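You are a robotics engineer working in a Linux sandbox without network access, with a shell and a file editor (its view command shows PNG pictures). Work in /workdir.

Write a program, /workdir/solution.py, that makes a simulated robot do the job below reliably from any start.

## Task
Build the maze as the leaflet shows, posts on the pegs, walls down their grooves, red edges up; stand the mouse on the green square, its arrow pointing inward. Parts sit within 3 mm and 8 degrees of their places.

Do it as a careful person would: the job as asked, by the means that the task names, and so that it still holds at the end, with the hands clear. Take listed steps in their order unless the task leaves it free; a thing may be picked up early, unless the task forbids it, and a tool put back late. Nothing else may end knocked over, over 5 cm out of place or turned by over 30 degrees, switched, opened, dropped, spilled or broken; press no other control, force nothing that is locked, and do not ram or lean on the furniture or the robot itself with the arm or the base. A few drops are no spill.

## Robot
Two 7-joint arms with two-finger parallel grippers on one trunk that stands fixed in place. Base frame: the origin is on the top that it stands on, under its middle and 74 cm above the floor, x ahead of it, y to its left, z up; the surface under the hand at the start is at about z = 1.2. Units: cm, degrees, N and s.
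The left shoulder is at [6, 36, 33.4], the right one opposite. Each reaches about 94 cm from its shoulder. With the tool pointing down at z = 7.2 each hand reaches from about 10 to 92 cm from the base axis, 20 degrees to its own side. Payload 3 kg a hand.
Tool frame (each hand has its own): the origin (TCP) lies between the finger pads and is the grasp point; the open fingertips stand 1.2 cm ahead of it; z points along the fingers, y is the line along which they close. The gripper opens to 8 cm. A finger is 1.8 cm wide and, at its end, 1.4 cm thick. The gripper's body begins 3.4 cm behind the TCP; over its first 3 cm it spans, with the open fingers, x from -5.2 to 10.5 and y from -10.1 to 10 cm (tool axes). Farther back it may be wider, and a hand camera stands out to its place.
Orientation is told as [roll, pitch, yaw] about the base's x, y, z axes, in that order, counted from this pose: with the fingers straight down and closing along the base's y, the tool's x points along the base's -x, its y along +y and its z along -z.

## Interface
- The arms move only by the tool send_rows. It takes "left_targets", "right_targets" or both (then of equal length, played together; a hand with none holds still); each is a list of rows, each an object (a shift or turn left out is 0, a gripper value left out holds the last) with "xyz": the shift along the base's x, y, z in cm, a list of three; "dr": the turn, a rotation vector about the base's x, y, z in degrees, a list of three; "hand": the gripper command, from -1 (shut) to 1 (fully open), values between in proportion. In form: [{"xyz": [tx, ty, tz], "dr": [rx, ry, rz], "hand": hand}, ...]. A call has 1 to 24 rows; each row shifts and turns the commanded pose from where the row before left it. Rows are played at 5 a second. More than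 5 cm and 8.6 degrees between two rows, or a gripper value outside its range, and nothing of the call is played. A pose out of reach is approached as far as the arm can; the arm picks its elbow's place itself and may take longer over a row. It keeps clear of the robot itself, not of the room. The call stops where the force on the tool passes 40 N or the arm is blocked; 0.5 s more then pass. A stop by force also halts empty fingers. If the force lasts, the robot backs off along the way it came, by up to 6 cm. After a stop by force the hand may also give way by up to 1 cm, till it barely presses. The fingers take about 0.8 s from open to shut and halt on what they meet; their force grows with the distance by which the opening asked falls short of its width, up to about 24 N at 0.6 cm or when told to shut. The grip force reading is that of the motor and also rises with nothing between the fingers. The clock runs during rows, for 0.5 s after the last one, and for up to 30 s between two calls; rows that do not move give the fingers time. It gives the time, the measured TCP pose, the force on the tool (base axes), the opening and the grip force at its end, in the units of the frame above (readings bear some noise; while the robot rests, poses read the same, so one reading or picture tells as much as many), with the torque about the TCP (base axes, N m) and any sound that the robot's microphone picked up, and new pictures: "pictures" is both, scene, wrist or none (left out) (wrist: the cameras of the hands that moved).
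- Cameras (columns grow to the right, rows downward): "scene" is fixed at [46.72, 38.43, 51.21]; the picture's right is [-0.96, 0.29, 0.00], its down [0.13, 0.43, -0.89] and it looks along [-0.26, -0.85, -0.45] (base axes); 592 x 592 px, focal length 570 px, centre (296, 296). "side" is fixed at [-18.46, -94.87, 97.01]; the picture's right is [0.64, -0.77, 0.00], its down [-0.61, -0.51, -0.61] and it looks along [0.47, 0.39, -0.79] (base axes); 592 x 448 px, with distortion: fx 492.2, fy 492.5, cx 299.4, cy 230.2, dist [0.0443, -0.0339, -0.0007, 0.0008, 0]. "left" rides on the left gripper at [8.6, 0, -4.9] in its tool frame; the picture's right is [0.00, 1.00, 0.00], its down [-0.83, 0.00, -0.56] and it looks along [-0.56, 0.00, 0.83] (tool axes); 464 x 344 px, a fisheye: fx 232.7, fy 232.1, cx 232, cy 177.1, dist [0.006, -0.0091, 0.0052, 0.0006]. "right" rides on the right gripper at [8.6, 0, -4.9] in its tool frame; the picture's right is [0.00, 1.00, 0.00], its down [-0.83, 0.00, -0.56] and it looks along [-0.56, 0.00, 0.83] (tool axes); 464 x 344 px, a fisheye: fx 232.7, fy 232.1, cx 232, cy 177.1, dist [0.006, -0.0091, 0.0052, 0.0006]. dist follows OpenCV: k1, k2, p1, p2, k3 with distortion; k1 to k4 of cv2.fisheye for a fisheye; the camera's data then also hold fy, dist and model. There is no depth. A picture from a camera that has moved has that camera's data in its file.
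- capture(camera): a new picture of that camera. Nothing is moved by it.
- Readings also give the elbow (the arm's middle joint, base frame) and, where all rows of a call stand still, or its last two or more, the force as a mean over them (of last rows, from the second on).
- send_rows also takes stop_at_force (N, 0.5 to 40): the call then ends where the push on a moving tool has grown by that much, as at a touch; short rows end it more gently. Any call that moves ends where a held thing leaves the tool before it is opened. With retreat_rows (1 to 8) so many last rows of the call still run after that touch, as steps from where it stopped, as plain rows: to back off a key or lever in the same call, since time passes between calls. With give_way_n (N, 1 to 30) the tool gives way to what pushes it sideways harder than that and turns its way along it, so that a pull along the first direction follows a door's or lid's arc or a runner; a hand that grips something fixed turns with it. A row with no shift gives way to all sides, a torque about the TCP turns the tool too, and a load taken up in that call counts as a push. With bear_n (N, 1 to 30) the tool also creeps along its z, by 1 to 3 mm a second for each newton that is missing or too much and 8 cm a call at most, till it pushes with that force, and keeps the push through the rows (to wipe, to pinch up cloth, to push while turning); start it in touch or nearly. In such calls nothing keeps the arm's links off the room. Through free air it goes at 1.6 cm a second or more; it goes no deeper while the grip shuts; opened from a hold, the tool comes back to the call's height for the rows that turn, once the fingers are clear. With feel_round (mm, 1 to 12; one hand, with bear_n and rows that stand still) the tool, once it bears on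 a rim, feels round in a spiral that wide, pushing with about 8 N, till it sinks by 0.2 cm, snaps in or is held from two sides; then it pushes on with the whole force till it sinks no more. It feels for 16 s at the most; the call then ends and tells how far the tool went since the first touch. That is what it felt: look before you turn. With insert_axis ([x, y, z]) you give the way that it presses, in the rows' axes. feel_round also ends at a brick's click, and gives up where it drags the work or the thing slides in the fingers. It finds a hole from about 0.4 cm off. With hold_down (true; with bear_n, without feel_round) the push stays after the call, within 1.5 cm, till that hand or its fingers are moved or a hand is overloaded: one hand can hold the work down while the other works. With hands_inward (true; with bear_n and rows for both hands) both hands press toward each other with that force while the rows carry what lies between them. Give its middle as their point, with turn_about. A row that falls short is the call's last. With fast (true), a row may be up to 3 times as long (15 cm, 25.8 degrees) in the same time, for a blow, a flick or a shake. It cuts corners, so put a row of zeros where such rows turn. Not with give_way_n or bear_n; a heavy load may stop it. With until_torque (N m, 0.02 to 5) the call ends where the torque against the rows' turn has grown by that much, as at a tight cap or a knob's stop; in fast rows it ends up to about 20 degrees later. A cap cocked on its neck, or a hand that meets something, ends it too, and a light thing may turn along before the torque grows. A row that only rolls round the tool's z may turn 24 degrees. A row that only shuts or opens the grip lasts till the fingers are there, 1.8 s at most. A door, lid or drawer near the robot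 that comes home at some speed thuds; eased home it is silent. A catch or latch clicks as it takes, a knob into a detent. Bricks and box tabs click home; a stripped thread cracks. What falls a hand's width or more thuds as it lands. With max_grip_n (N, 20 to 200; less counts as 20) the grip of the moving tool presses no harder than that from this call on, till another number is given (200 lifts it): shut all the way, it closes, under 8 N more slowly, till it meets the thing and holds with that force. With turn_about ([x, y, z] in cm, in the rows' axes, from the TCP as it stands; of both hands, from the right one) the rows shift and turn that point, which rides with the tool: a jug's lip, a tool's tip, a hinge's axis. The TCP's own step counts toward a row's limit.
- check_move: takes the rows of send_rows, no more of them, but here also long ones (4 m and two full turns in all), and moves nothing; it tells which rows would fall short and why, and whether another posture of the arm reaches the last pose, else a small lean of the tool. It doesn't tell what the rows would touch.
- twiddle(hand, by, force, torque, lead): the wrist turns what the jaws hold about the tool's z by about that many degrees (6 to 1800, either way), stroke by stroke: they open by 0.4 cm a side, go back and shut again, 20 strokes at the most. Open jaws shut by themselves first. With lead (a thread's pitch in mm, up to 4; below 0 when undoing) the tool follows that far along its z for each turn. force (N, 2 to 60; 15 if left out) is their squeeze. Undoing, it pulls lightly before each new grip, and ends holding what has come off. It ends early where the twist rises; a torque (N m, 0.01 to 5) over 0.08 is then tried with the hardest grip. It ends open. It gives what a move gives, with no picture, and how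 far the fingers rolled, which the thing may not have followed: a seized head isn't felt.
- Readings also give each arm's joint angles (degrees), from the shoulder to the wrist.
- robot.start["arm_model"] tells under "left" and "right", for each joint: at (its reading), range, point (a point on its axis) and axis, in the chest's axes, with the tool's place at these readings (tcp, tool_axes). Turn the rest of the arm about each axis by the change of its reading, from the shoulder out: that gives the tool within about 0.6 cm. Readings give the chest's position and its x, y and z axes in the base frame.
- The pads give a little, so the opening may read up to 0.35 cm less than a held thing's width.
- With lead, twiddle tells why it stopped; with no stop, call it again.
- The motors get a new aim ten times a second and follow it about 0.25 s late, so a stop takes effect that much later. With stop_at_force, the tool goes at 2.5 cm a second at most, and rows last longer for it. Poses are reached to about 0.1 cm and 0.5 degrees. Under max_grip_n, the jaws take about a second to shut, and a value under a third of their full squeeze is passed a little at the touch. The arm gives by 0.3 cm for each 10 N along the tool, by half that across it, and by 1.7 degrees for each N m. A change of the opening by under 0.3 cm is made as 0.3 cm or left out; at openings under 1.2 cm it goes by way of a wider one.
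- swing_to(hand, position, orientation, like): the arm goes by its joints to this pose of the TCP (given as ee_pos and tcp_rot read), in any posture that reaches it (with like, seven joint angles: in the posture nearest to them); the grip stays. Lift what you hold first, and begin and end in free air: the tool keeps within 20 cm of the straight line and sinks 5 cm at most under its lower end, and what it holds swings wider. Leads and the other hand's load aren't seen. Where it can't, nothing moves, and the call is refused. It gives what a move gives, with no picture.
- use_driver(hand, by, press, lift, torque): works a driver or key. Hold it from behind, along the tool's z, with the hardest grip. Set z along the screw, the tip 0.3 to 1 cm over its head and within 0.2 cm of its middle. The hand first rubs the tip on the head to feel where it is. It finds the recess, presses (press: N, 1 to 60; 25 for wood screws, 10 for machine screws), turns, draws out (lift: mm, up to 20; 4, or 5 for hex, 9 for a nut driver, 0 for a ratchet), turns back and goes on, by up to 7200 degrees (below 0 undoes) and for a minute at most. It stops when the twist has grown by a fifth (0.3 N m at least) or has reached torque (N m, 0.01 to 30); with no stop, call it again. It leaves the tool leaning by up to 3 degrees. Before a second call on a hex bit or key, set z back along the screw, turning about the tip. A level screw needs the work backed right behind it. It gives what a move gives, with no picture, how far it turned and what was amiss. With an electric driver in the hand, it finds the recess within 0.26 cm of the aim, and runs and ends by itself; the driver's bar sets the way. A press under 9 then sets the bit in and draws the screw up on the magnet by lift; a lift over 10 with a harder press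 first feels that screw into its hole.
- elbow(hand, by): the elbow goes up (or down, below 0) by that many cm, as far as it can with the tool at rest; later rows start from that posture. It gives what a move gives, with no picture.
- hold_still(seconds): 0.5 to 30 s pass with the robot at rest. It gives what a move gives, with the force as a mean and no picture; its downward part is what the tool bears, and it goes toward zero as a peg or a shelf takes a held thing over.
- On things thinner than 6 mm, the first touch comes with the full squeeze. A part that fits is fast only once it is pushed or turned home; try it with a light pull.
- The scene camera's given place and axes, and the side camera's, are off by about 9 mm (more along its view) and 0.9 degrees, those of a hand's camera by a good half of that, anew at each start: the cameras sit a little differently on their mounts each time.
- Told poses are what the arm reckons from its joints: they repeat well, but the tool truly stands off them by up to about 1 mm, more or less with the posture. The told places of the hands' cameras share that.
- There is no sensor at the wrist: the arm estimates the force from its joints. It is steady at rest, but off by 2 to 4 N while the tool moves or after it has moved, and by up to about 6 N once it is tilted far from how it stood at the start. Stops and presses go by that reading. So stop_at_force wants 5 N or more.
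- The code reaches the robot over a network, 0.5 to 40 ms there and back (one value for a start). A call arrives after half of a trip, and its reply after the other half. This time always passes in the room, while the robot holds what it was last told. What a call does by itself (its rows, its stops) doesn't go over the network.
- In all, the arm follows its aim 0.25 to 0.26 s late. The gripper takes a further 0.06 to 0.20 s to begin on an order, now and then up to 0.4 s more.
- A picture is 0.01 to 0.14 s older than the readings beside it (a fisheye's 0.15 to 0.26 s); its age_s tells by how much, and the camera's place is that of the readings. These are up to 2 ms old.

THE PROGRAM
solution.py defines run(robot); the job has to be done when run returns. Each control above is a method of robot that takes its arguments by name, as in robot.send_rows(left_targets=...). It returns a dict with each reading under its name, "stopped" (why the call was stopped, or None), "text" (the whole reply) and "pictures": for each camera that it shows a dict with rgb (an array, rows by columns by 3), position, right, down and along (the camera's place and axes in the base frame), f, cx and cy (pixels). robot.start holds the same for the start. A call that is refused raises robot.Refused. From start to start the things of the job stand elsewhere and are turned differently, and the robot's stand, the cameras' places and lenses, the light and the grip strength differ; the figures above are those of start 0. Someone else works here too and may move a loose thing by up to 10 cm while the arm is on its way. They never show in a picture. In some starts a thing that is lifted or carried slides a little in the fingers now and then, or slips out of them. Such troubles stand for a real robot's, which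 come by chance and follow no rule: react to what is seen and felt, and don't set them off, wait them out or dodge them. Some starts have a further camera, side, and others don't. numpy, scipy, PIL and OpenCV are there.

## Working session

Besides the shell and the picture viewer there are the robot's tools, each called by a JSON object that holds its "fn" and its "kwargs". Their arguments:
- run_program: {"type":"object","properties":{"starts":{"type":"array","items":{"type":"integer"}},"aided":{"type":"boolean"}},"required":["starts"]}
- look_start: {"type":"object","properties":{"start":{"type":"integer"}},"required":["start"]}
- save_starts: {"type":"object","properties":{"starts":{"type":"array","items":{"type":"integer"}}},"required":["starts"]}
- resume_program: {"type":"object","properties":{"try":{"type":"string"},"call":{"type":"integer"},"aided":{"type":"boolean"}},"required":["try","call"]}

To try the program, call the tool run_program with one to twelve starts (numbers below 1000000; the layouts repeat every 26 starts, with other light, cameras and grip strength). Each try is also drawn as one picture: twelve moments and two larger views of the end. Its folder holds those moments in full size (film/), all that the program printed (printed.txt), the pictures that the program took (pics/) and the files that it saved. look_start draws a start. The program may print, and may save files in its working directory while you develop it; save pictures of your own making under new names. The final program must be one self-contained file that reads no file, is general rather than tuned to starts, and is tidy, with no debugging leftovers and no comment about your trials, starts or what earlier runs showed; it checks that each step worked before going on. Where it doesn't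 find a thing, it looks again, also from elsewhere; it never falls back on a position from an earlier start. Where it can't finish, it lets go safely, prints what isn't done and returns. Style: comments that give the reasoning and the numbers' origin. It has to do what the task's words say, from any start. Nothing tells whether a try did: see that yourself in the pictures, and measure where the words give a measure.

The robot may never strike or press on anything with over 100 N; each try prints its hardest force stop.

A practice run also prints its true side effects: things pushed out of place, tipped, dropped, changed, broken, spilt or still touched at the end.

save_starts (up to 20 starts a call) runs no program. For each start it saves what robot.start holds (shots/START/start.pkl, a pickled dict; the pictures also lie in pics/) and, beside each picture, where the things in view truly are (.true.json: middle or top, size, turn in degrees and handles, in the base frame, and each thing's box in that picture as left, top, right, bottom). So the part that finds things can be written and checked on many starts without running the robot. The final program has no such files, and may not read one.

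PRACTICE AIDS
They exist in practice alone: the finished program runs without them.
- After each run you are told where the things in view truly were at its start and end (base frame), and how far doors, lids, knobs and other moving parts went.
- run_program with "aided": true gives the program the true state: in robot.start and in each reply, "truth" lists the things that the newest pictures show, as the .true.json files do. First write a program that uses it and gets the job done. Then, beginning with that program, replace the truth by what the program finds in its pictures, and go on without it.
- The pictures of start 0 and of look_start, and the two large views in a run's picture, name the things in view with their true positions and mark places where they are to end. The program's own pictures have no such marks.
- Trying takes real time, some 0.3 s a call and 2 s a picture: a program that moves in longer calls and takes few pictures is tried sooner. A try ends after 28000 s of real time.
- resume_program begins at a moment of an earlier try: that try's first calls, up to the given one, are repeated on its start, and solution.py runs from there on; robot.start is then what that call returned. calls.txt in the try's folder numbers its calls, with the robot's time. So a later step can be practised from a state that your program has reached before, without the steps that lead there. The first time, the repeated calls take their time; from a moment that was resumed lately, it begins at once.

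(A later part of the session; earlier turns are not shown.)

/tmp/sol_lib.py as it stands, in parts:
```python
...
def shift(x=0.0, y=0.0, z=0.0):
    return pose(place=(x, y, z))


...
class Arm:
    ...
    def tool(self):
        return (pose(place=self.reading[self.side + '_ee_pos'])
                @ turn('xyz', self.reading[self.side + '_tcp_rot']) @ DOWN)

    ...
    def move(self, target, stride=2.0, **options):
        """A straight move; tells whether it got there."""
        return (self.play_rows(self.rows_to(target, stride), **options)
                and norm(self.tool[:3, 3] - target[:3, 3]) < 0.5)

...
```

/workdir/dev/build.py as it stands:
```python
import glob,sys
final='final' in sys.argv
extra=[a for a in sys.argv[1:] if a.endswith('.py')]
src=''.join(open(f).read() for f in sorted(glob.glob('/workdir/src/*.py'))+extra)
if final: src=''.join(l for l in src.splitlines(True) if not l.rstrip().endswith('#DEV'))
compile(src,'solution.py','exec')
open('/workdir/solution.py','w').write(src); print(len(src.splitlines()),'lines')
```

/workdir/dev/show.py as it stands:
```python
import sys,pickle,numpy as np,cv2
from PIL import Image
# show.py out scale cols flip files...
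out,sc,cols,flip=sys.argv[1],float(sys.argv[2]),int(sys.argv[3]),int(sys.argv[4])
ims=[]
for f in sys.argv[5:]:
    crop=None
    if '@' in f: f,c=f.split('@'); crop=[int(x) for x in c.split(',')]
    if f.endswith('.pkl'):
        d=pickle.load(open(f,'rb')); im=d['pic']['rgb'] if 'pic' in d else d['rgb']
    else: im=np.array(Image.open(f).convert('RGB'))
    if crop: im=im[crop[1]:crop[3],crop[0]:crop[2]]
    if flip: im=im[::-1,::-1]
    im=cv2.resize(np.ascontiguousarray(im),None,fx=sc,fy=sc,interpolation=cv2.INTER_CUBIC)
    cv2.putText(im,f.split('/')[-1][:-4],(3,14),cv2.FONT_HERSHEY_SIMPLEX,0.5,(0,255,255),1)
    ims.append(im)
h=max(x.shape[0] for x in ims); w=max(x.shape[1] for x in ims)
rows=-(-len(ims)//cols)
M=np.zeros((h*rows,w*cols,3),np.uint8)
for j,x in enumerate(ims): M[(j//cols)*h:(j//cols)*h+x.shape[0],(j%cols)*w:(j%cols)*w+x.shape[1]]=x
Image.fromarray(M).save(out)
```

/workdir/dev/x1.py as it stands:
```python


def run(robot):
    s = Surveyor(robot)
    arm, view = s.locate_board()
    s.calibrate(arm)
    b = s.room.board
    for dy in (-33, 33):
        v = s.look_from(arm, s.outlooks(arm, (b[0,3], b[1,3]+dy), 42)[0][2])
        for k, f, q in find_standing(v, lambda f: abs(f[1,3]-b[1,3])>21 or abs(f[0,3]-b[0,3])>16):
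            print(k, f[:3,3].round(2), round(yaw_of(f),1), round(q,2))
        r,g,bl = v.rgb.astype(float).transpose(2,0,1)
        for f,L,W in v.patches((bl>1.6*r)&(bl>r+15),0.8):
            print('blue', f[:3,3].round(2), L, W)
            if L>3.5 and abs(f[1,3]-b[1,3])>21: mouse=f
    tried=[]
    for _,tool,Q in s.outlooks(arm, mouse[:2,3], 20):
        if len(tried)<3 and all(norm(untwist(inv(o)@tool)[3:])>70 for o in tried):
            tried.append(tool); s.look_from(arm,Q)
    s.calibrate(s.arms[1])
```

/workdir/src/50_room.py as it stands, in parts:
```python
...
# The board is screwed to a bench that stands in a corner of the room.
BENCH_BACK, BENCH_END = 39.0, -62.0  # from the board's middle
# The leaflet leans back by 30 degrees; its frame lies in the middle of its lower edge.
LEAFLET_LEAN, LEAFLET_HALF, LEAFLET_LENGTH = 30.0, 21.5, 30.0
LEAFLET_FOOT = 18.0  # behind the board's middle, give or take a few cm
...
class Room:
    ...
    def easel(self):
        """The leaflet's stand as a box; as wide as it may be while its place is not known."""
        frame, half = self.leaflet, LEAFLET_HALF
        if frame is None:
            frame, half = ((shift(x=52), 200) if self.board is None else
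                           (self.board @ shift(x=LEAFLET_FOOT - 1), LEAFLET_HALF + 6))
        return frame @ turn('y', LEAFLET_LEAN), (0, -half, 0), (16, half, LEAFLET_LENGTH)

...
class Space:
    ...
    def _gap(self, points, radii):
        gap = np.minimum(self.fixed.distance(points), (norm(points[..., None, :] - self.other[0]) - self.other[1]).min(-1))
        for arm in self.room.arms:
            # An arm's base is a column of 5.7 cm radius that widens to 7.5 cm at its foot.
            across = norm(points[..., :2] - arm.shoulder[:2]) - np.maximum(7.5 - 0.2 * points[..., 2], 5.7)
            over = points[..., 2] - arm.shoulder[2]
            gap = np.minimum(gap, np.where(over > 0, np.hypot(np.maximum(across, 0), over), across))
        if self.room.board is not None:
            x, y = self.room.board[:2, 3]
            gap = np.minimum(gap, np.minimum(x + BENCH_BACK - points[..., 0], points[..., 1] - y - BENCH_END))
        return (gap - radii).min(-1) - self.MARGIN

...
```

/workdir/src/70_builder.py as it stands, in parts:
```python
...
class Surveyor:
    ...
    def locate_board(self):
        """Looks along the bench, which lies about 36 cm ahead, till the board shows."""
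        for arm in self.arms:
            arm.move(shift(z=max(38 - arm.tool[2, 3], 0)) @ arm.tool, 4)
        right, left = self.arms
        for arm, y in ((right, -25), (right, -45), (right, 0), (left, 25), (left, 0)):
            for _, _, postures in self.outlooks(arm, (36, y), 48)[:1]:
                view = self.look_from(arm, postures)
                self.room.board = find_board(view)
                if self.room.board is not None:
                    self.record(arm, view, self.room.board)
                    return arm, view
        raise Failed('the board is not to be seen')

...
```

View /workdir/view/a.png

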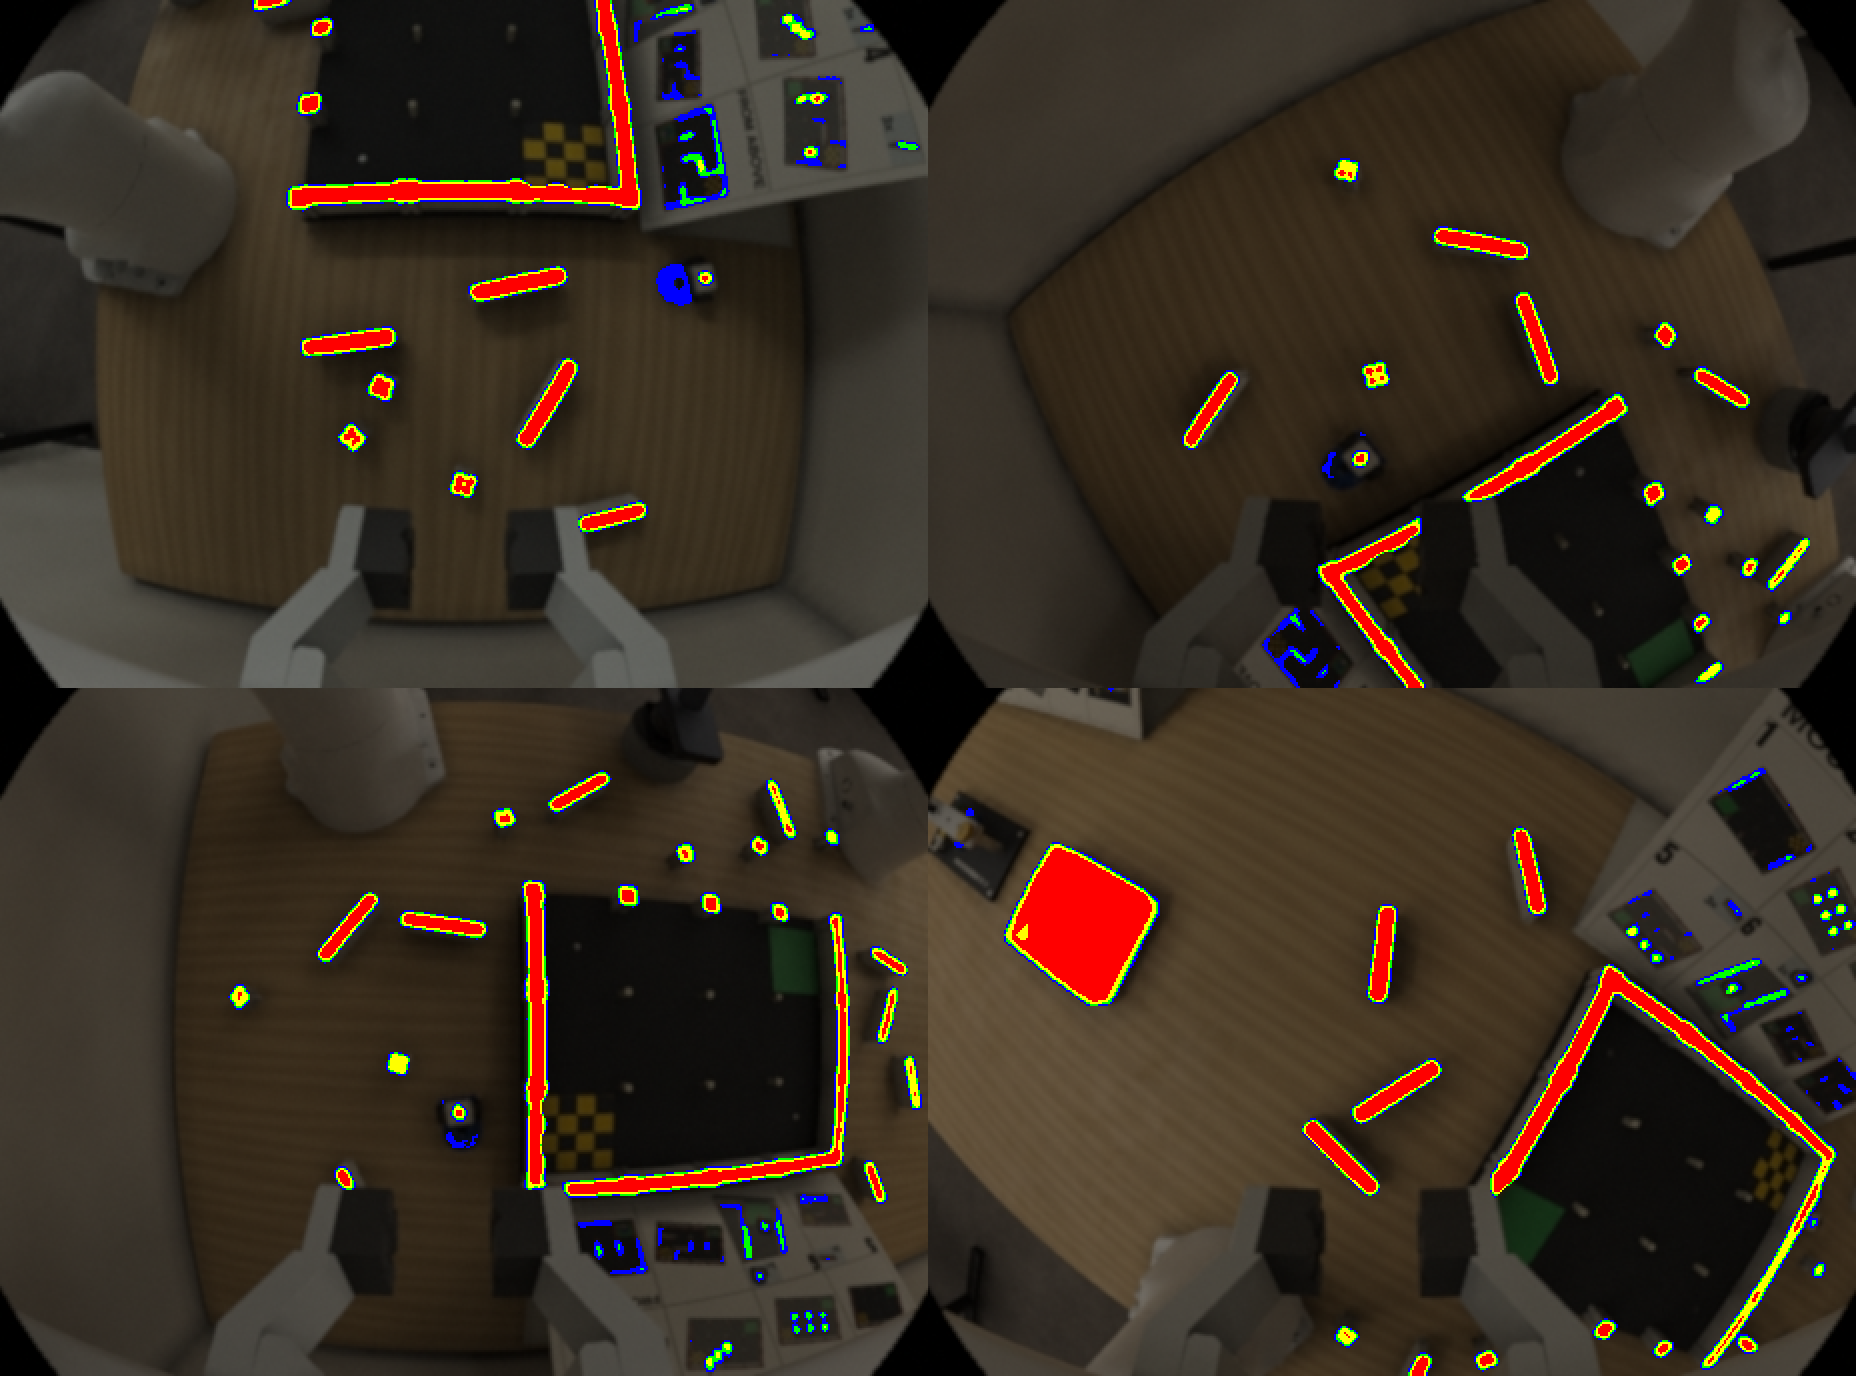

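```bash
cd /workdir && python - <<'E'
s=open('/workdir/src/50_room.py').read()
s=s.replace('''        if self.room.board is not None:
            x, y = self.room.board[:2, 3]
            gap = np.minimum(gap, np.minimum(x + BENCH_BACK - points[..., 0], points[..., 1] - y - BENCH_END))
''','''        x, y = (BOARD_AHEAD - 3, -np.inf) if self.room.board is None else self.room.board[:2, 3]
        gap = np.minimum(gap, np.minimum(x + BENCH_BACK - points[..., 0], points[..., 1] - y - BENCH_END))
''')
s=s.replace('''BENCH_BACK, BENCH_END = 39.0, -62.0  # from the board's middle
''','''BOARD_AHEAD = 36.0                   # of the robot, give or take 2 cm
BENCH_BACK, BENCH_END = 39.0, -62.0  # from the board's middle
''')
s=s.replace("(shift(x=52), 200)","(shift(x=BOARD_AHEAD + LEAFLET_FOOT - 3), 200)")
open('/workdir/src/50_room.py','w').write(s)
s=open('/workdir/src/70_builder.py').read()
s=s.replace('''        """Looks along the bench, which lies about 36 cm ahead, till the board shows."""
        for arm in self.arms:
            arm.move(shift(z=max(38 - arm.tool[2, 3], 0)) @ arm.tool, 4)
''','''        """Looks along the bench till the board shows."""
        for arm in self.arms:
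            # Up and back is away from the leaflet and the wall behind it, wherever they are.
            x, _, z = arm.tool[:3, 3]
            arm.move(shift(x=min(50 - x, 0), z=max(38 - z, 0)) @ arm.tool, 4)
''').replace("(36, y), 48","(BOARD_AHEAD, y), 48")
open('/workdir/src/70_builder.py','w').write(s)
s=open('/workdir/dev/x1.py').read()
s=s.replace("L>3.5 and abs(f[1,3]-b[1,3])>21","L>2.5 and abs(f[1,3]-b[1,3])>21")
open('/workdir/dev/x1.py','w').write(s)
E
python dev/build.py dev/x1.py
```

```text
940 lines
```

{"fn": "run_program", "kwargs": {"starts": [6,21,12,25,0,9]}}

```text
start 6: the program ran to its end; ended at 52 s after 42 calls; force stops 0; side effects: none; picture: runs/008_start6/film.png
truly, at the start (base frame, cm): maze post middle [38.5, -30.8, 1.8], turned -105.0 degrees; maze post middle [13.5, 10.3, 1.8], turned -35.0 degrees; maze post middle [31.7, -47.6, 1.8], turned 44.0 degrees; maze post middle [16.0, -0.4, 1.8], turned -158.0 degrees; maze post middle [13.5, -20.3, 1.8], turned 107.0 degrees; maze post middle [9.6, 24.1, 1.8], turned -96.0 degrees; maze wall middle [25.8, 33.2, 1.8], turned -106.0 degrees; maze wall middle [52.8, -35.4, 1.8], turned 23.0 degrees; maze wall middle [7.3, 15.3, 1.8], turned -169.0 degrees; maze wall middle [25.1, -26.5, 1.8], turned -100.0 degrees; maze wall middle [42.6, 38.8, 1.8], turned 23.0 degrees; maze wall middle [9.7, -12.0, 1.8], turned 126.0 degrees; maze wall middle [55.9, 31.5, 1.8], turned -142.0 degrees; maze wall middle [25.1, -35.9, 1.8], turned -40.0 degrees; maze wall middle [33.1, 32.0, 1.8], turned 153.0 degrees; robot mouse middle [45.0, -24.8, 1.1], turned -82.0 degrees
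truly, at the end (base frame, cm): maze post middle [38.5, -30.8, 1.8], turned -105.0 degrees; maze post middle [13.5, 10.3, 1.8], turned -35.0 degrees; maze post middle [31.7, -47.6, 1.8], turned 44.0 degrees; maze post middle [16.0, -0.4, 1.8], turned -158.0 degrees; maze post middle [13.5, -20.3, 1.8], turned 107.0 degrees; maze post middle [9.6, 24.1, 1.8], turned -96.0 degrees; maze wall middle [25.8, 33.2, 1.8], turned -106.0 degrees; maze wall middle [52.8, -35.4, 1.8], turned 23.0 degrees; maze wall middle [7.3, 15.3, 1.8], turned -169.0 degrees; maze wall middle [25.1, -26.5, 1.8], turned -100.0 degrees; maze wall middle [42.6, 38.8, 1.8], turned 23.0 degrees; maze wall middle [9.7, -12.0, 1.8], turned 126.0 degrees; maze wall middle [55.9, 31.5, 1.8], turned -142.0 degrees; maze wall middle [25.1, -35.9, 1.8], turned -40.0 degrees; maze wall middle [33.1, 32.0, 1.8], turned 153.0 degrees; robot mouse middle [45.0, -24.8, 1.1], turned -82.0 degrees
1.8 0.21
    24.9 r swing [ 1.  0. -1. -0.  0. -0. -0.] [46.83, -20.77, 11.86] [-0.1, 34.3, 90.2] F[-0.4, -1.9, -1.6] w1.98 g0.0 j[27, 13, 3, 137, -38, 55, -32]  
  # view v006 cpu 2
    28.3 r swing [-3.  0.  3. -0. -2.  0.  2.] [50.05, -20.98, 17.31] [-7.3, 27.0, -179.7] F[0.4, -0.3, -0.2] w1.98 g0.0 j[-5, 2, 11, 151, -74, -4, -101]  
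    30.5 r swing [-1.  0.  1. -0. -1.  1.  0.] [43.85, -27.96, 11.84] [0.1, 34.3, -119.7] F[0.6, -1.3, 0.4] w1.98 g0.1 j[-40, 20, 22, 152, -95, -26, -162]  
  # view v007 cpu 2
    34.4 r swing [-3.  0.  3. -0. -1.  0.  1.] [54.65, -46.99, 12.85] [-5.8, 12.1, 91.7] F[0.5, -0.8, -1.1] w1.98 g0.1 j[-34, 12, 20, 141, -38, 23, -73]  
    37.5 r swing [-1.  0.  1. -0. -0.  0.  0.] [49.5, -27.18, 11.82] [0.1, 34.3, -29.7] F[-0.3, -1.0, -0.5] w1.98 g0.0 j[-22, 21, 27, 128, 11, 63, 28]  
  # view v008 cpu 2
    40.0 l rows [20.33, 75.33, 49.71] [-0.1, 0.0, 24.8] F[-0.4, -1.2, 0.4] w1.98 g0.1 j[-67, -25, -2, 120, -1, 85, -44]  
    42.0 r swing [-0.  0.  0. -0.  0.  0. -0.] [47.18, -43.28, 49.76] [-0.1, 0.0, 0.0] F[-0.3, 0.4, -1.1] w1.98 g0.0 j[-10, -25, 0, 120, 0, 85, -10]  
    43.9 l swing [-0. -0.  0.  0.  0. -0.  0.] [51.69, 44.08, 34.05] [4.9, 27.1, -41.9] F[-1.7, 1.1, 1.4] w1.98 g0.1 j[-27, -6, 25, 123, -20, 80, -39]  
    45.7 l swing [-1. -0.  1.  0.  0. -0. -0.] [34.14, -2.31, 21.14] [-0.1, 34.6, -120.0] F[-0.5, -1.3, 2.1] w1.98 g0.1 j[14, 13, 51, 126, -39, 74, -33]  
  # view v009 cpu 2
  # sight board 0.98 [ 0.417 -0.168  0.11   0.559  0.014 -0.476]
  # adjust [36.431  1.469  0.     0.     0.    -0.052] [ 0.563  0.34   0.6   -0.147 -0.117  0.322 -0.576 -0.172  0.113 -0.462
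  0.277 -0.411] [ 0.  -0.   0.   0.2  0.1 -0.1]
    48.6 l swing [ 1. -0. -1. -0.  0.  0. -0.] [38.95, -2.08, 21.3] [-0.4, 34.5, -60.4] F[-2.2, 0.1, 0.5] w1.98 g0.1 j[16, 27, 40, 106, -18, 90, 3]  
  # view v010 cpu 2
  # sight board 0.98 [ 0.112 -0.05  -0.028  0.067 -0.062 -0.008]
  # adjust [36.459  1.481  0.     0.     0.    -0.091] [ 0.544  0.35   0.601 -0.148 -0.106  0.361 -0.564 -0.24   0.099 -0.475
  0.232 -0.375] [ 1.1 -0.4 -0.3  0.3 -0.3 -0. ]
    51.3 l swing [ 1. -0. -1. -0.  0.  0. -0.] [40.91, 1.9, 21.27] [-0.3, 34.7, -0.4] F[-0.4, -0.3, 1.5] w1.98 g0.0 j[5, 17, 34, 117, 12, 76, 33]  
  # view v011 cpu 3
  # sight board 0.97 [ 0.077 -0.043 -0.056  0.062 -0.055 -0.035]
  # adjust [36.489  1.482  0.     0.     0.    -0.152] [ 0.522  0.351  0.602 -0.148 -0.099  0.422 -0.521 -0.247  0.081 -0.456
  0.211 -0.326] [ 0.8 -0.3 -0.9  0.4 -0.4 -0.2]

start 21: the program ran to its end; ended at 59 s after 44 calls; force stops 0; side effects: none; picture: runs/008_start21/film.png
truly, at the start (base frame, cm): maze post middle [23.2, -80.8, 1.8], turned 0.0 degrees; maze post middle [32.4, -20.4, 1.8], turned -19.0 degrees; maze post middle [22.5, -74.8, 1.8], turned 48.0 degrees; maze post middle [45.6, -9.3, 1.8], turned -161.0 degrees; maze post middle [6.3, -61.0, 1.8], turned -112.0 degrees; maze post middle [22.5, -16.2, 1.8], turned 68.0 degrees; maze wall middle [7.4, -10.4, 1.8], turned 83.0 degrees; maze wall middle [33.6, -72.9, 1.8], turned -164.0 degrees; maze wall middle [42.6, -25.6, 1.8], turned 3.0 degrees; maze wall middle [40.1, -84.3, 1.8], turned 114.0 degrees; maze wall middle [60.0, -17.3, 1.8], turned -144.0 degrees; maze wall middle [53.9, -73.1, 1.8], turned -162.0 degrees; maze wall middle [17.4, -20.6, 1.8], turned -73.0 degrees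; maze wall middle [53.8, -81.2, 1.8], turned -37.0 degrees; maze wall middle [35.4, -15.3, 1.8], turned 4.0 degrees; robot mouse middle [7.9, -73.1, 1.1], turned -42.0 degrees
truly, at the end (base frame, cm): maze post middle [23.2, -80.8, 1.8], turned 0.0 degrees; maze post middle [32.4, -20.4, 1.8], turned -19.0 degrees; maze post middle [22.5, -74.8, 1.8], turned 48.0 degrees; maze post middle [45.6, -9.3, 1.8], turned -161.0 degrees; maze post middle [6.3, -61.0, 1.8], turned -112.0 degrees; maze post middle [22.5, -16.2, 1.8], turned 68.0 degrees; maze wall middle [7.4, -10.4, 1.8], turned 83.0 degrees; maze wall middle [33.6, -72.9, 1.8], turned -164.0 degrees; maze wall middle [42.6, -25.6, 1.8], turned 3.0 degrees; maze wall middle [40.1, -84.3, 1.8], turned 114.0 degrees; maze wall middle [60.0, -17.3, 1.8], turned -144.0 degrees; maze wall middle [53.9, -73.1, 1.8], turned -162.0 degrees; maze wall middle [17.4, -20.6, 1.8], turned -73.0 degrees; maze wall middle [53.8, -81.2, 1.8], turned -37.0 degrees; maze wall middle [35.4, -15.3, 1.8], turned 4.0 degrees; robot mouse middle [7.9, -73.1, 1.1], turned -42.0 degrees
 r swing [-4. -0.  4.  0. -0.  0.  0.] [41.13, -56.8, 23.89] [7.8, 36.9, -71.5] F[0.2, -0.1, 1.5] w2.04 g0.0 j[-49, 0, 8, 133, 25, 78, 20]  
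    32.7 r swing [-2. -0.  2. -0. -0. -0.  0.] [5.84, -75.54, 10.84] [-0.1, 34.8, -120.0] F[1.6, 0.5, 1.4] w2.04 g0.1 j[-78, 16, -18, 134, 20, 65, 10]  
  # view v006 cpu 2
    36.3 r swing [-3.  0.  3. -0. -1.  0.  0.] [12.22, -74.45, 10.87] [-0.1, 34.5, -30.2] F[-0.7, 0.8, 1.1] w2.04 g0.0 j[-62, 12, -10, 140, -24, 57, -24]  
  # view v007 cpu 2
    40.5 r swing [ 1.  0. -2. -0. -0.  0.  0.] [4.71, -69.24, 10.92] [0.1, 34.7, 150.0] F[2.2, 1.1, 0.5] w2.04 g0.1 j[-55, -6, -43, 166, 80, 28, 36]  
  # view v008 cpu 2
    43.7 l rows [20.34, 75.29, 49.68] [0.0, 0.2, 24.9] F[-1.8, -0.2, 0.4] w2.04 g0.1 j[-67, -25, -2, 120, -1, 85, -44]  
    46.4 r swing [-3. -0.  2.  0.  1. -0. -1.] [20.35, -75.38, 49.69] [0.0, 0.1, -24.9] F[0.6, -0.3, 1.1] w2.04 g0.2 j[-67, -25, -2, 120, -1, 85, -44]  
    48.2 l swing [ 1.  0. -1.  0. -0. -0.  0.] [58.27, 51.21, 40.07] [7.8, 36.3, -87.9] F[-2.3, 1.0, 0.0] w2.04 g0.0 j[-32, -10, 23, 124, -38, 57, -80]  
    49.6 l swing [ 1. -0. -1. -0.  1. -0. -1.] [60.43, 10.44, 28.16] [-5.4, 37.8, -168.1] F[-1.9, -1.2, -2.7] w2.04 g0.1 j[-9, 7, 39, 126, -60, 38, -92]  
    51.8 l swing [-1.  1.  1.  0. -1.  1. -0.] [25.84, -21.49, 21.24] [0.1, 34.3, 120.3] F[-0.8, -0.6, -0.7] w2.04 g0.1 j[15, 22, 52, 127, -81, 18, -105]  
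  # view v009 cpu 2
  # sight board 0.99 [-0.69  -0.081  0.133 -0.598  0.404 -0.337]
  # adjust [ 36.47  -48.682   0.      0.      0.     -0.162] [ 0.462 -0.306 -0.269 -0.589  0.128  0.005 -0.167 -0.406 -0.048 -0.296
 -0.638 -0.304] [-0.   0.  -0.  -0.2  0.  -0.1]
    54.7 l swing [-2.  1.  2.  0. -2.  1.  1.] [29.77, -25.45, 21.6] [0.7, 17.5, 180.0] F[0.3, 0.0, 1.0] w2.04 g0.0 j[30, 34, 49, 103, -50, 58, -78]  
  # view v010 cpu 2
  # sight board 0.97 [ 0.037  0.053  0.005 -0.061 -0.023 -0.059]
  # adjust [ 36.475 -48.662   0.      0.      0.     -0.126] [ 0.48  -0.3   -0.27  -0.595  0.126 -0.035 -0.128 -0.371 -0.047 -0.301
 -0.659 -0.37 ] [ 0.5  0.3 -0.  -0.2 -0.2 -0.4]
    57.8 l swing [ 0. -0. -0.  0.  0. -0. -0.] [29.08, -23.74, 21.63] [0.9, 17.6, -120.0] F[-1.3, -1.1, -0.3] w2.04 g0.0 j[41, 36, 40, 92, -36, 76, -29]  
  # view v011 cpu 2
  # sight board 0.92 [ 0.075  0.042 -0.044  0.107 -0.073  0.018]
  # adjust [ 36.478 -48.64    0.      0.      0.     -0.136] [ 0.497 -0.295 -0.271 -0.602  0.116 -0.035 -0.153 -0.378 -0.065 -0.35
 -0.672 -0.345] [ 0.7  0.5 -0.2  0.7 -0.5 -0. ]

start 12: the program ran to its end; ended at 56 s after 44 calls; force stops 0; side effects: none; picture: runs/008_start12/film.png
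truly, at the start (base frame, cm): maze post middle [22.5, -52.2, 1.8], turned -88.0 degrees; maze post middle [16.6, -6.0, 1.8], turned 12.0 degrees; maze post middle [41.7, -61.9, 1.8], turned 117.0 degrees; maze post middle [34.7, 2.8, 1.8], turned -9.0 degrees; maze post middle [43.8, -55.6, 1.8], turned -111.0 degrees; maze post middle [24.8, 8.6, 1.8], turned 149.0 degrees; maze wall middle [9.1, 11.9, 1.8], turned -130.0 degrees; maze wall middle [58.5, -54.1, 1.8], turned 31.0 degrees; maze wall middle [12.7, 1.2, 1.8], turned 130.0 degrees; maze wall middle [15.7, -54.0, 1.8], turned -15.0 degrees; maze wall middle [27.1, -0.1, 1.8], turned -105.0 degrees; maze wall middle [14.9, -63.0, 1.8], turned 63.0 degrees; maze wall middle [53.0, 2.6, 1.8], turned 20.0 degrees; maze wall middle [51.8, -66.9, 1.8], turned 21.0 degrees; maze wall middle [48.5, -2.6, 1.8], turned -175.0 degrees; robot mouse middle [28.9, -68.9, 1.1], turned -5.0 degrees
truly, at the end (base frame, cm): maze post middle [22.5, -52.2, 1.8], turned -88.0 degrees; maze post middle [16.6, -6.0, 1.8], turned 12.0 degrees; maze post middle [41.7, -61.9, 1.8], turned 117.0 degrees; maze post middle [34.7, 2.8, 1.8], turned -9.0 degrees; maze post middle [43.8, -55.6, 1.8], turned -111.0 degrees; maze post middle [24.8, 8.6, 1.8], turned 149.0 degrees; maze wall middle [9.1, 11.9, 1.8], turned -130.0 degrees; maze wall middle [58.5, -54.1, 1.8], turned 31.0 degrees; maze wall middle [12.7, 1.2, 1.8], turned 130.0 degrees; maze wall middle [15.7, -54.0, 1.8], turned -15.0 degrees; maze wall middle [27.1, -0.1, 1.8], turned -105.0 degrees; maze wall middle [14.9, -63.0, 1.8], turned 63.0 degrees; maze wall middle [53.0, 2.6, 1.8], turned 20.0 degrees; maze wall middle [51.8, -66.9, 1.8], turned 21.0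 degrees; maze wall middle [48.5, -2.6, 1.8], turned -175.0 degrees; robot mouse middle [28.9, -68.9, 1.1], turned -5.0 degrees
 swing [-4. -0.  4.  0. -0. -1.  0.] [25.94, -70.39, 11.26] [0.6, 34.5, -149.7] F[-0.3, 0.0, 2.4] w2.01 g0.1 j[-50, 7, -19, 149, 56, 46, 34]  
  # view v006 cpu 2
    32.7 r swing [-0.  0.  1. -0. -0.  0.  0.] [31.71, -70.76, 11.27] [0.7, 34.0, -59.8] F[-1.3, 2.5, 1.1] w2.01 g0.1 j[-42, 21, -14, 125, 8, 69, -1]  
  # view v007 cpu 2
    35.6 r swing [-3.  0.  3. -0. -0.  1.  0.] [32.13, -65.04, 11.26] [0.6, 34.1, 30.4] F[-2.0, 0.8, 4.3] w2.01 g0.1 j[-33, 7, -5, 147, -42, 49, -33]  
  # view v008 cpu 2
    38.1 l rows [20.34, 75.32, 49.68] [0.1, -0.1, 25.0] F[-0.3, -1.1, 0.9] w1.98 g0.1 j[-67, -25, -2, 120, -1, 85, -44]  
    39.9 r swing [-3.  0.  2.  0.  1. -0. -1.] [20.22, -75.34, 49.74] [0.1, 0.1, -25.1] F[-3.7, -0.5, 2.3] w2.01 g0.1 j[-67, -25, -2, 120, -1, 85, -44]  
    42.0 l swing [ 1. -0. -1. -0.  0. -0. -0.] [60.83, 43.98, 34.85] [10.3, 32.8, -80.8] F[-0.8, 1.0, 0.4] w1.98 g0.1 j[-24, -2, 25, 122, -39, 60, -63]  
    44.1 l swing [-2.  1.  2.  0. -1.  1. -0.] [30.1, -20.62, 21.19] [0.2, 34.3, 150.3] F[-0.9, 1.0, -0.3] w1.98 g0.1 j[22, 21, 49, 124, -76, 35, -83]  
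  # view v009 cpu 2
  # sight board 0.97 [ 0.833  0.17   0.563 -0.331 -0.285  0.898]
  # adjust [ 36.524 -28.681   0.      0.      0.     -0.235] [-0.655  0.321  0.054  0.042 -0.586 -0.422  0.558  0.397  0.515 -0.409
 -0.138  0.531] [ 0.1  0.   0.1 -0.1  0.   0.1]
    47.8 l swing [-1.  1.  1. -0. -1.  1.  0.] [30.86, -19.37, 17.3] [-0.9, 24.2, 118.6] F[-0.7, -1.1, 1.2] w1.98 g0.1 j[4, 35, 60, 125, -73, 28, -124]  
    49.5 l swing [-0.  1.  0. -0. -1.  0.  0.] [34.28, -18.91, 21.66] [0.4, 34.4, 90.8] F[-2.3, 2.5, 0.5] w1.98 g0.0 j[-14, 50, 73, 125, -71, 22, -165]  
  # view v010 cpu 2
  # sight board 0.98 [-0.237  0.    -0.038 -0.126  0.012 -0.003]
  # adjust [ 36.502 -28.64    0.      0.      0.     -0.224] [-0.634  0.291  0.054  0.019 -0.578 -0.433  0.459  0.406  0.488 -0.47
 -0.153  0.518] [-2.7  0.1 -0.5 -0.6 -0.  -0. ]
    52.7 l swing [-1.  1.  1. -0. -2.  1.  1.] [36.71, -20.38, 17.93] [4.7, 12.6, 151.2] F[-1.1, 0.6, 1.0] w1.98 g0.1 j[5, 42, 62, 112, -59, 45, -111]  
    54.8 l swing [ 0. -0. -1.  0.  1. -0. -0.] [35.79, -21.07, 21.85] [0.2, 17.7, -149.4] F[-0.1, 0.5, -1.3] w1.98 g0.1 j[22, 38, 54, 100, -51, 70, -55]  
  # view v011 cpu 2
  # sight board 0.99 [ 0.058  0.172 -0.041 -0.001 -0.03   0.011]
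  # adjust [ 36.475 -28.581   0.      0.      0.     -0.219] [-0.596  0.254  0.054 -0.001 -0.577 -0.439  0.473  0.48   0.486 -0.481
 -0.157  0.519] [ 0.7  1.6 -0.4 -0.  -0.2  0. ]

start 25: the program crashed; ended at 50 s after 38 calls; force stops 0; side effects: none; picture: runs/008_start25/film.png
truly, at the start (base frame, cm): maze post middle [35.3, -43.4, 1.8], turned -152.0 degrees; maze post middle [21.4, 6.4, 1.8], turned 20.0 degrees; maze post middle [26.9, -46.4, 1.8], turned 114.0 degrees; maze post middle [17.6, 20.4, 1.8], turned 102.0 degrees; maze post middle [25.4, -58.0, 1.8], turned 175.0 degrees; maze post middle [31.1, 25.2, 1.8], turned 137.0 degrees; maze wall middle [38.3, 14.1, 1.8], turned 10.0 degrees; maze wall middle [42.0, -44.9, 1.8], turned 91.0 degrees; maze wall middle [29.1, 15.7, 1.8], turned 89.0 degrees; maze wall middle [49.9, -48.9, 1.8], turned 5.0 degrees; maze wall middle [38.2, 24.5, 1.8], turned 58.0 degrees; maze wall middle [20.2, -42.9, 1.8], turned -160.0 degrees; maze wall middle [53.9, 13.3, 1.8], turned -107.0 degrees; maze wall middle [18.3, -25.9, 1.8], turned 115.0 degrees; maze wall middle [7.3, 13.2, 1.8], turned -124.0 degrees; robot mouse middle [34.4, -55.2, 1.1], turned 0.0 degrees
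truly, at the end (base frame, cm): maze post middle [35.3, -43.4, 1.8], turned -152.0 degrees; maze post middle [21.4, 6.4, 1.8], turned 20.0 degrees; maze post middle [26.9, -46.4, 1.8], turned 114.0 degrees; maze post middle [17.6, 20.4, 1.8], turned 102.0 degrees; maze post middle [25.4, -58.0, 1.8], turned 175.0 degrees; maze post middle [31.1, 25.2, 1.8], turned 137.0 degrees; maze wall middle [38.3, 14.1, 1.8], turned 10.0 degrees; maze wall middle [42.0, -44.9, 1.8], turned 91.0 degrees; maze wall middle [29.1, 15.7, 1.8], turned 89.0 degrees; maze wall middle [49.9, -48.9, 1.8], turned 5.0 degrees; maze wall middle [38.2, 24.5, 1.8], turned 58.0 degrees; maze wall middle [20.2, -42.9, 1.8], turned -160.0 degrees; maze wall middle [53.9, 13.3, 1.8], turned -107.0 degrees; maze wall middle [18.3, -25.9, 1.8], turned 115.0 degrees; maze wall middle [7.3, 13.2, 1.8], turned -124.0 degrees; robot mouse middle [34.4, -55.2, 1.1], turned 0.0 degrees
-68.17, 36.26] [-24.8, 17.4, 43.6] F[-1.2, 0.5, 2.8] w2.03 g0.0 j[-23, -22, -14, 143, -39, 42, -58]  
    42.9 r swing [-1. -0.  1.  0.  0. -0. -0.] [38.07, -62.93, 49.75] [0.2, 0.2, -0.1] F[-0.1, -2.0, 1.6] w2.03 g0.1 j[-39, -25, -1, 120, 0, 85, -40]  
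    45.8 l swing [ 1.  0. -1. -0. -0. -0.  0.] [58.66, 43.0, 35.14] [8.6, 30.4, -68.3] F[1.3, 1.7, -0.5] w2.03 g0.1 j[-21, -2, 23, 120, -33, 70, -55]  
    48.5 l swing [-0.  0.  0.  0. -0.  0.  0.] [32.06, -18.49, 21.09] [-0.1, 34.1, 179.7] F[1.7, 0.9, -0.2] w2.03 g0.2 j[28, 22, 46, 119, -65, 54, -66]  
  # view v009 cpu 2
  # sight board 0.97 [-0.088 -0.544  1.066 -0.522  0.079  0.45 ]
  # adjust [ 36.446 -18.58    0.      0.      0.     -0.067] [ 0.153  0.294  1.33  -0.161 -0.347 -0.16  -0.282 -0.05   1.058  0.078
 -0.513  0.313] [-0.  -0.   0.1 -0.1  0.   0.1]
Traceback (most recent call last):
  File "solution.py", line 555, in swing
    self.reading = self.robot.swing_to(hand=self.side, position=tool[:3, 3].tolist(),
                   ~~~~~~~~~~~~~~~~~~~^^^^^^^^^^^^^^^^^^^^^^^^^^^^^^^^^^^^^^^^^^^^^^^
Refused: it found no way there; nothing moved

During handling of the above exception, another exception occurred:

Traceback (most recent call last):
  File "solution.py", line 940, in run
    s.calibrate(s.arms[1])
    ~~~~~~~~~~~^^^^^^^^^^^
  File "solution.py", line 907, in calibrate
    view = self.look_from(arm, options[0][1])
  File "solution.py", line 849, in look_from
    self.go(arm, postures)
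    ~~~~~~~^^^^^^^^^^^^^^^
  File "solution.py", line 834, in go
    self.travel(arm, postures)
    ~~~~~~~~~~~^^^^^^^^^^^^^^^
  File "solution.py", line 824, in travel
    arm.swing(posture)
    ~~~~~~~~~^^^^^^^^^
  File "solution.py", line 558, in swing
    raise Failed(f'the {self.side} arm refused a swing: {refusal}')
<run_path>.Failed: the left arm refused a swing: it found no way there; nothing moved

start 0: the program ran to its end; ended at 57 s after 46 calls; force stops 0; side effects: none; picture: runs/008_start0/film.png
truly, at the start (base frame, cm): maze post middle [51.6, -80.0, 1.8], turned -19.0 degrees; maze post middle [30.4, -25.6, 1.8], turned -57.0 degrees; maze post middle [20.8, -73.6, 1.8], turned 103.0 degrees; maze post middle [54.2, -19.0, 1.8], turned 35.0 degrees; maze post middle [46.2, -94.4, 1.8], turned 18.0 degrees; maze post middle [50.4, -22.0, 1.8], turned 39.0 degrees; maze wall middle [6.1, -19.0, 1.8], turned 135.0 degrees; maze wall middle [48.0, -73.2, 1.8], turned 56.0 degrees; maze wall middle [17.7, -8.3, 1.8], turned -4.0 degrees; maze wall middle [13.3, -65.3, 1.8], turned 90.0 degrees; maze wall middle [17.5, -24.5, 1.8], turned 141.0 degrees; maze wall middle [18.6, -88.2, 1.8], turned -62.0 degrees; maze wall middle [30.4, -7.7, 1.8], turned -13.0 degrees; maze wall middle [31.6, -79.3, 1.8], turned -105.0 degrees; maze wall middle [34.8, -14.9, 1.8], turned 140.0 degrees; robot mouse middle [7.3, -73.3, 1.1], turned -149.0 degrees
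truly, at the end (base frame, cm): maze post middle [51.6, -80.0, 1.8], turned -19.0 degrees; maze post middle [30.4, -25.6, 1.8], turned -57.0 degrees; maze post middle [20.8, -73.6, 1.8], turned 103.0 degrees; maze post middle [54.2, -19.0, 1.8], turned 35.0 degrees; maze post middle [46.2, -94.4, 1.8], turned 18.0 degrees; maze post middle [50.4, -22.0, 1.8], turned 39.0 degrees; maze wall middle [6.1, -19.0, 1.8], turned 135.0 degrees; maze wall middle [48.0, -73.2, 1.8], turned 56.0 degrees; maze wall middle [17.7, -8.3, 1.8], turned -4.0 degrees; maze wall middle [13.3, -65.3, 1.8], turned 90.0 degrees; maze wall middle [17.5, -24.5, 1.8], turned 141.0 degrees; maze wall middle [18.6, -88.2, 1.8], turned -62.0 degrees; maze wall middle [30.4, -7.7, 1.8], turned -13.0 degrees; maze wall middle [31.6, -79.3, 1.8], turned -105.0 degrees; maze wall middle [34.8, -14.9, 1.8], turned 140.0 degrees; robot mouse middle [7.3, -73.3, 1.1], turned -149.0 degrees
 2
    31.5 r swing [-2. -1.  2.  0. -1. -0.  1.] [8.26, -78.14, 12.57] [0.3, 34.3, -89.6] F[1.1, 0.4, -2.7] w2.02 g0.1 j[-51, 22, -37, 126, 14, 72, -9]  
  # view v007 cpu 2
    34.6 r swing [-2. -0.  2.  0. -0.  0.  0.] [12.12, -73.98, 12.6] [0.3, 34.3, 0.3] F[-1.0, -0.2, -1.7] w2.02 g0.0 j[-38, 5, -32, 150, -42, 48, -36]  
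  # view v008 cpu 2
    37.7 l rows [20.34, 75.36, 49.68] [0.0, -0.1, 25.0] F[1.1, 1.6, -0.6] w2.03 g0.1 j[-67, -25, -2, 120, -1, 85, -44]  
    40.2 r swing [-3.  0.  2.  0.  1. -0. -1.] [20.36, -75.39, 49.72] [0.0, 0.1, -25.1] F[-0.2, -1.2, -2.4] w2.02 g0.0 j[-67, -25, -2, 120, -1, 85, -44]  
    42.7 l swing [-1. -0.  1. -0.  0.  0. -0.] [58.25, 51.24, 40.09] [8.6, 35.8, -87.2] F[-0.5, 1.5, -0.1] w2.03 g0.1 j[-30, -10, 21, 125, -38, 57, -79]  
    44.1 l swing [-0.  0.  0. -0.  0. -0.  0.] [60.38, 10.31, 28.38] [-5.3, 37.7, -168.2] F[-0.2, 2.6, -1.7] w2.03 g0.1 j[-8, 6, 38, 126, -60, 37, -92]  
    45.4 l swing [-2.  1.  1. -0. -1.  0.  0.] [25.57, -21.45, 21.2] [-0.2, 34.0, 120.2] F[1.6, -1.2, 0.0] w2.03 g0.0 j[16, 22, 51, 127, -80, 18, -105]  
  # view v009 cpu 2
  # sight board 0.11 [ 0.575  0.029  0.612  0.066 -0.014  0.043]
    49.0 l swing [-2.  1.  2. -0. -2.  1.  1.] [30.01, -25.27, 21.47] [0.0, 17.1, 179.9] F[-0.2, 1.8, -1.0] w2.03 g0.2 j[31, 33, 48, 103, -49, 58, -79]  
  # view v010 cpu 2
  # sight board 0.24 [ 0.032 -0.154 -0.164  0.126  0.092  0.186]
  # board share 0.9444444444444444 [ 37.96 -48.71   0.72  -0.13  -0.73   0.26]
  # adjust [ 36.365 -48.673   0.      0.      0.     -0.053] [-0.066  0.391  1.431 -0.045 -0.192  0.155  0.024  0.864  0.95  -0.73
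 -0.219  0.262] [ 0.1  0.   0.1  0.  -0.1 -0. ]
    52.1 l swing [ 0.  0. -0. -0. -0.  0. -0.] [29.67, -22.4, 22.09] [0.3, 17.6, -119.2] F[0.0, -0.3, -2.6] w2.03 g0.1 j[39, 33, 39, 94, -34, 76, -30]  
  # view v011 cpu 2
  # sight board 0.94 [ 0.044 -0.072 -0.066  0.14   0.028  0.052]
  # adjust [ 36.361 -48.687   0.      0.      0.     -0.147] [-0.081  0.394  1.432 -0.045 -0.201  0.239  0.005  0.768  0.92  -0.808
 -0.22   0.405] [ 0.1 -0.4 -0.4  0.5  0.3  0.1]
    56.1 l swing [-2.  1.  2. -0. -2. -0.  1.] [31.38, -25.04, 22.02] [0.4, 35.1, 0.9] F[-0.3, 1.9, 0.1] w2.03 g0.1 j[38, 41, 29, 83, 13, 78, 59]  
  # view v012 cpu 3
  # sight board 0.97 [ 0.115 -0.038 -0.018  0.048  0.058 -0.022]
  # adjust [ 36.358 -48.707   0.      0.      0.     -0.265] [-0.102  0.399  1.433 -0.044 -0.211  0.345  0.046  0.714  0.916 -0.826
 -0.247  0.525] [ 0.6 -0.3  0.   0.2  0.4 -0.3]

start 9: the program ran to its end; ended at 41 s after 32 calls; force stops 0; side effects: none; picture: runs/008_start9/film.png
truly, at the start (base frame, cm): maze post middle [32.3, -38.1, 1.8], turned 38.0 degrees; maze post middle [32.5, 30.9, 1.8], turned 31.0 degrees; maze post middle [34.9, -32.3, 1.8], turned -77.0 degrees; maze post middle [34.2, 42.7, 1.8], turned -129.0 degrees; maze post middle [29.9, -27.4, 1.8], turned 157.0 degrees; maze post middle [14.9, 20.7, 1.8], turned -174.0 degrees; maze wall middle [39.9, 49.3, 1.8], turned -54.0 degrees; maze wall middle [37.7, -26.8, 1.8], turned -172.0 degrees; maze wall middle [21.1, 41.5, 1.8], turned 172.0 degrees; maze wall middle [32.1, -21.6, 1.8], turned 167.0 degrees; maze wall middle [40.1, 36.5, 1.8], turned -166.0 degrees; maze wall middle [50.8, -39.7, 1.8], turned 82.0 degrees; maze wall middle [64.4, 28.3, 1.8], turned 69.0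 degrees; maze wall middle [36.6, -43.6, 1.8], turned -95.0 degrees; maze wall middle [32.1, 26.0, 1.8], turned 172.0 degrees; robot mouse middle [12.3, -18.3, 1.1], turned 88.0 degrees
truly, at the end (base frame, cm): maze post middle [32.3, -38.1, 1.8], turned 38.0 degrees; maze post middle [32.5, 30.9, 1.8], turned 31.0 degrees; maze post middle [34.9, -32.3, 1.8], turned -77.0 degrees; maze post middle [34.2, 42.7, 1.8], turned -129.0 degrees; maze post middle [29.9, -27.4, 1.8], turned 157.0 degrees; maze post middle [14.9, 20.7, 1.8], turned -174.0 degrees; maze wall middle [39.9, 49.3, 1.8], turned -54.0 degrees; maze wall middle [37.7, -26.8, 1.8], turned -172.0 degrees; maze wall middle [21.1, 41.5, 1.8], turned 172.0 degrees; maze wall middle [32.1, -21.6, 1.8], turned 167.0 degrees; maze wall middle [40.1, 36.5, 1.8], turned -166.0 degrees; maze wall middle [50.8, -39.7, 1.8], turned 82.0 degrees; maze wall middle [64.4, 28.3, 1.8], turned 69.0 degrees; maze wall middle [36.6, -43.6, 1.8], turned -95.0 degrees; maze wall middle [32.1, 26.0, 1.8], turned 172.0 degrees; robot mouse middle [12.3, -18.3, 1.1], turned 88.0 degrees
69, 33.01] [0.1, 34.3, -150.1] F[1.9, -3.6, -0.4] w2.03 g0.1 j[47, 26, 30, 95, -51, 46, -107]  
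  # view v005 cpu 1
wall [64.25 28.24  0.  ] 69.3 0.8
wall [39.88 49.28  0.  ] 125.8 0.75
wall [40.01 36.51  0.  ] 13.6 0.55
post [34.15 42.69  0.  ] 140.0 0.66
post [3.238e+01 3.092e+01 1.000e-02] 31.0 0.7
wall [3.196e+01 2.605e+01 1.000e-02] 171.4 0.95
wall [20.94 41.56 -0.  ] 171.4 0.69
post [1.466e+01 2.075e+01 1.000e-02] 99.3 0.66
blue [ 34.96 101.11   0.  ] 3.374053478240967 1.0035837888717651
blue [ 30.11 100.51   0.  ] 3.3446850776672363 0.5126860737800598
blue [ 69.7  -12.14   0.  ] 1.6267588138580322 1.1216336488723755
blue [60.9  -1.51  0.  ] 0.7996599674224854 0.6950653195381165
    23.4 l rows [20.32, 75.42, 49.67] [0.1, 0.0, 25.2] F[0.4, -0.5, -0.1] w2.03 g0.1 j[-67, -25, -2, 120, -1, 85, -44]  
    26.0 r swing [-4. -0.  4.  0.  0. -0. -0.] [58.91, -8.93, 42.98] [-17.1, 18.0, 98.4] F[-1.3, 0.4, 0.3] w2.03 g0.1 j[23, 0, 11, 107, -26, 66, -58]  
    28.6 r swing [-2.  0.  2. -0.  1.  0. -1.] [47.24, -43.16, 49.66] [0.0, -0.1, 0.0] F[1.0, -1.1, 1.7] w2.03 g0.0 j[-8, -25, -2, 120, -1, 85, -9]  
    31.3 l swing [ 1.  0. -1.  0. -0. -0.  0.] [51.81, 44.14, 34.17] [5.2, 26.4, -41.3] F[0.9, -0.4, 0.3] w2.03 g0.2 j[-27, -6, 24, 123, -20, 79, -38]  
    33.9 l swing [ 0. -0. -0.  0.  0. -0.  0.] [34.27, -2.5, 21.09] [0.1, 34.2, -119.9] F[0.4, -1.8, 0.9] w2.03 g0.0 j[16, 13, 50, 126, -39, 73, -33]  
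  # view v006 cpu 2
  # sight board 0.98 [-0.262 -0.253 -0.051  0.093  0.055 -0.1  ]
  # adjust [36.269  1.388  0.     0.     0.    -0.191] [ 0.21   0.397 -0.089 -0.193  0.165 -0.335  0.054 -0.372 -0.052 -0.047
  0.092 -0.088] [-0.  -0.  -0.   0.1 -0.  -0. ]
    37.5 l swing [-0.  0.  0. -0. -0.  0. -0.] [38.67, -2.76, 21.06] [0.1, 34.2, -60.0] F[1.6, -0.1, -0.6] w2.03 g0.0 j[17, 27, 39, 105, -18, 89, 4]  
  # view v007 cpu 2
  # sight board 0.99 [-0.052 -0.031 -0.01   0.133  0.121 -0.026]
  # adjust [36.277  1.367  0.     0.     0.    -0.242] [ 0.194  0.385 -0.09  -0.196  0.161 -0.284  0.08  -0.4   -0.056 -0.133
  0.112 -0.05 ] [-0.5 -0.2 -0.1  0.7  0.6 -0.1]
    40.2 l swing [ 0.  0. -0. -0. -0.  0.  0.] [41.09, 1.38, 21.09] [-0.2, 34.2, -0.1] F[-0.2, -1.9, -0.3] w2.03 g0.0 j[6, 18, 32, 117, 12, 76, 34]  
  # view v008 cpu 2
  # sight board 0.99 [-0.059 -0.066  0.019  0.073  0.155 -0.008]
  # adjust [36.281  1.338  0.     0.     0.    -0.303] [ 0.174  0.368 -0.091 -0.2    0.155 -0.223  0.108 -0.388 -0.05  -0.185
  0.088  0.008] [-0.6 -0.6  0.3  0.5  1.  -0. ]
```

```bash
cd /workdir && python dev/show.py view/a.png 4 4 0 $(for s in 21 12 25 0; do for v in 6 7 8; do echo runs/008_start$s/v00$v.pkl@172,117,292,237; done; done)
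```

```text
(no output)
```

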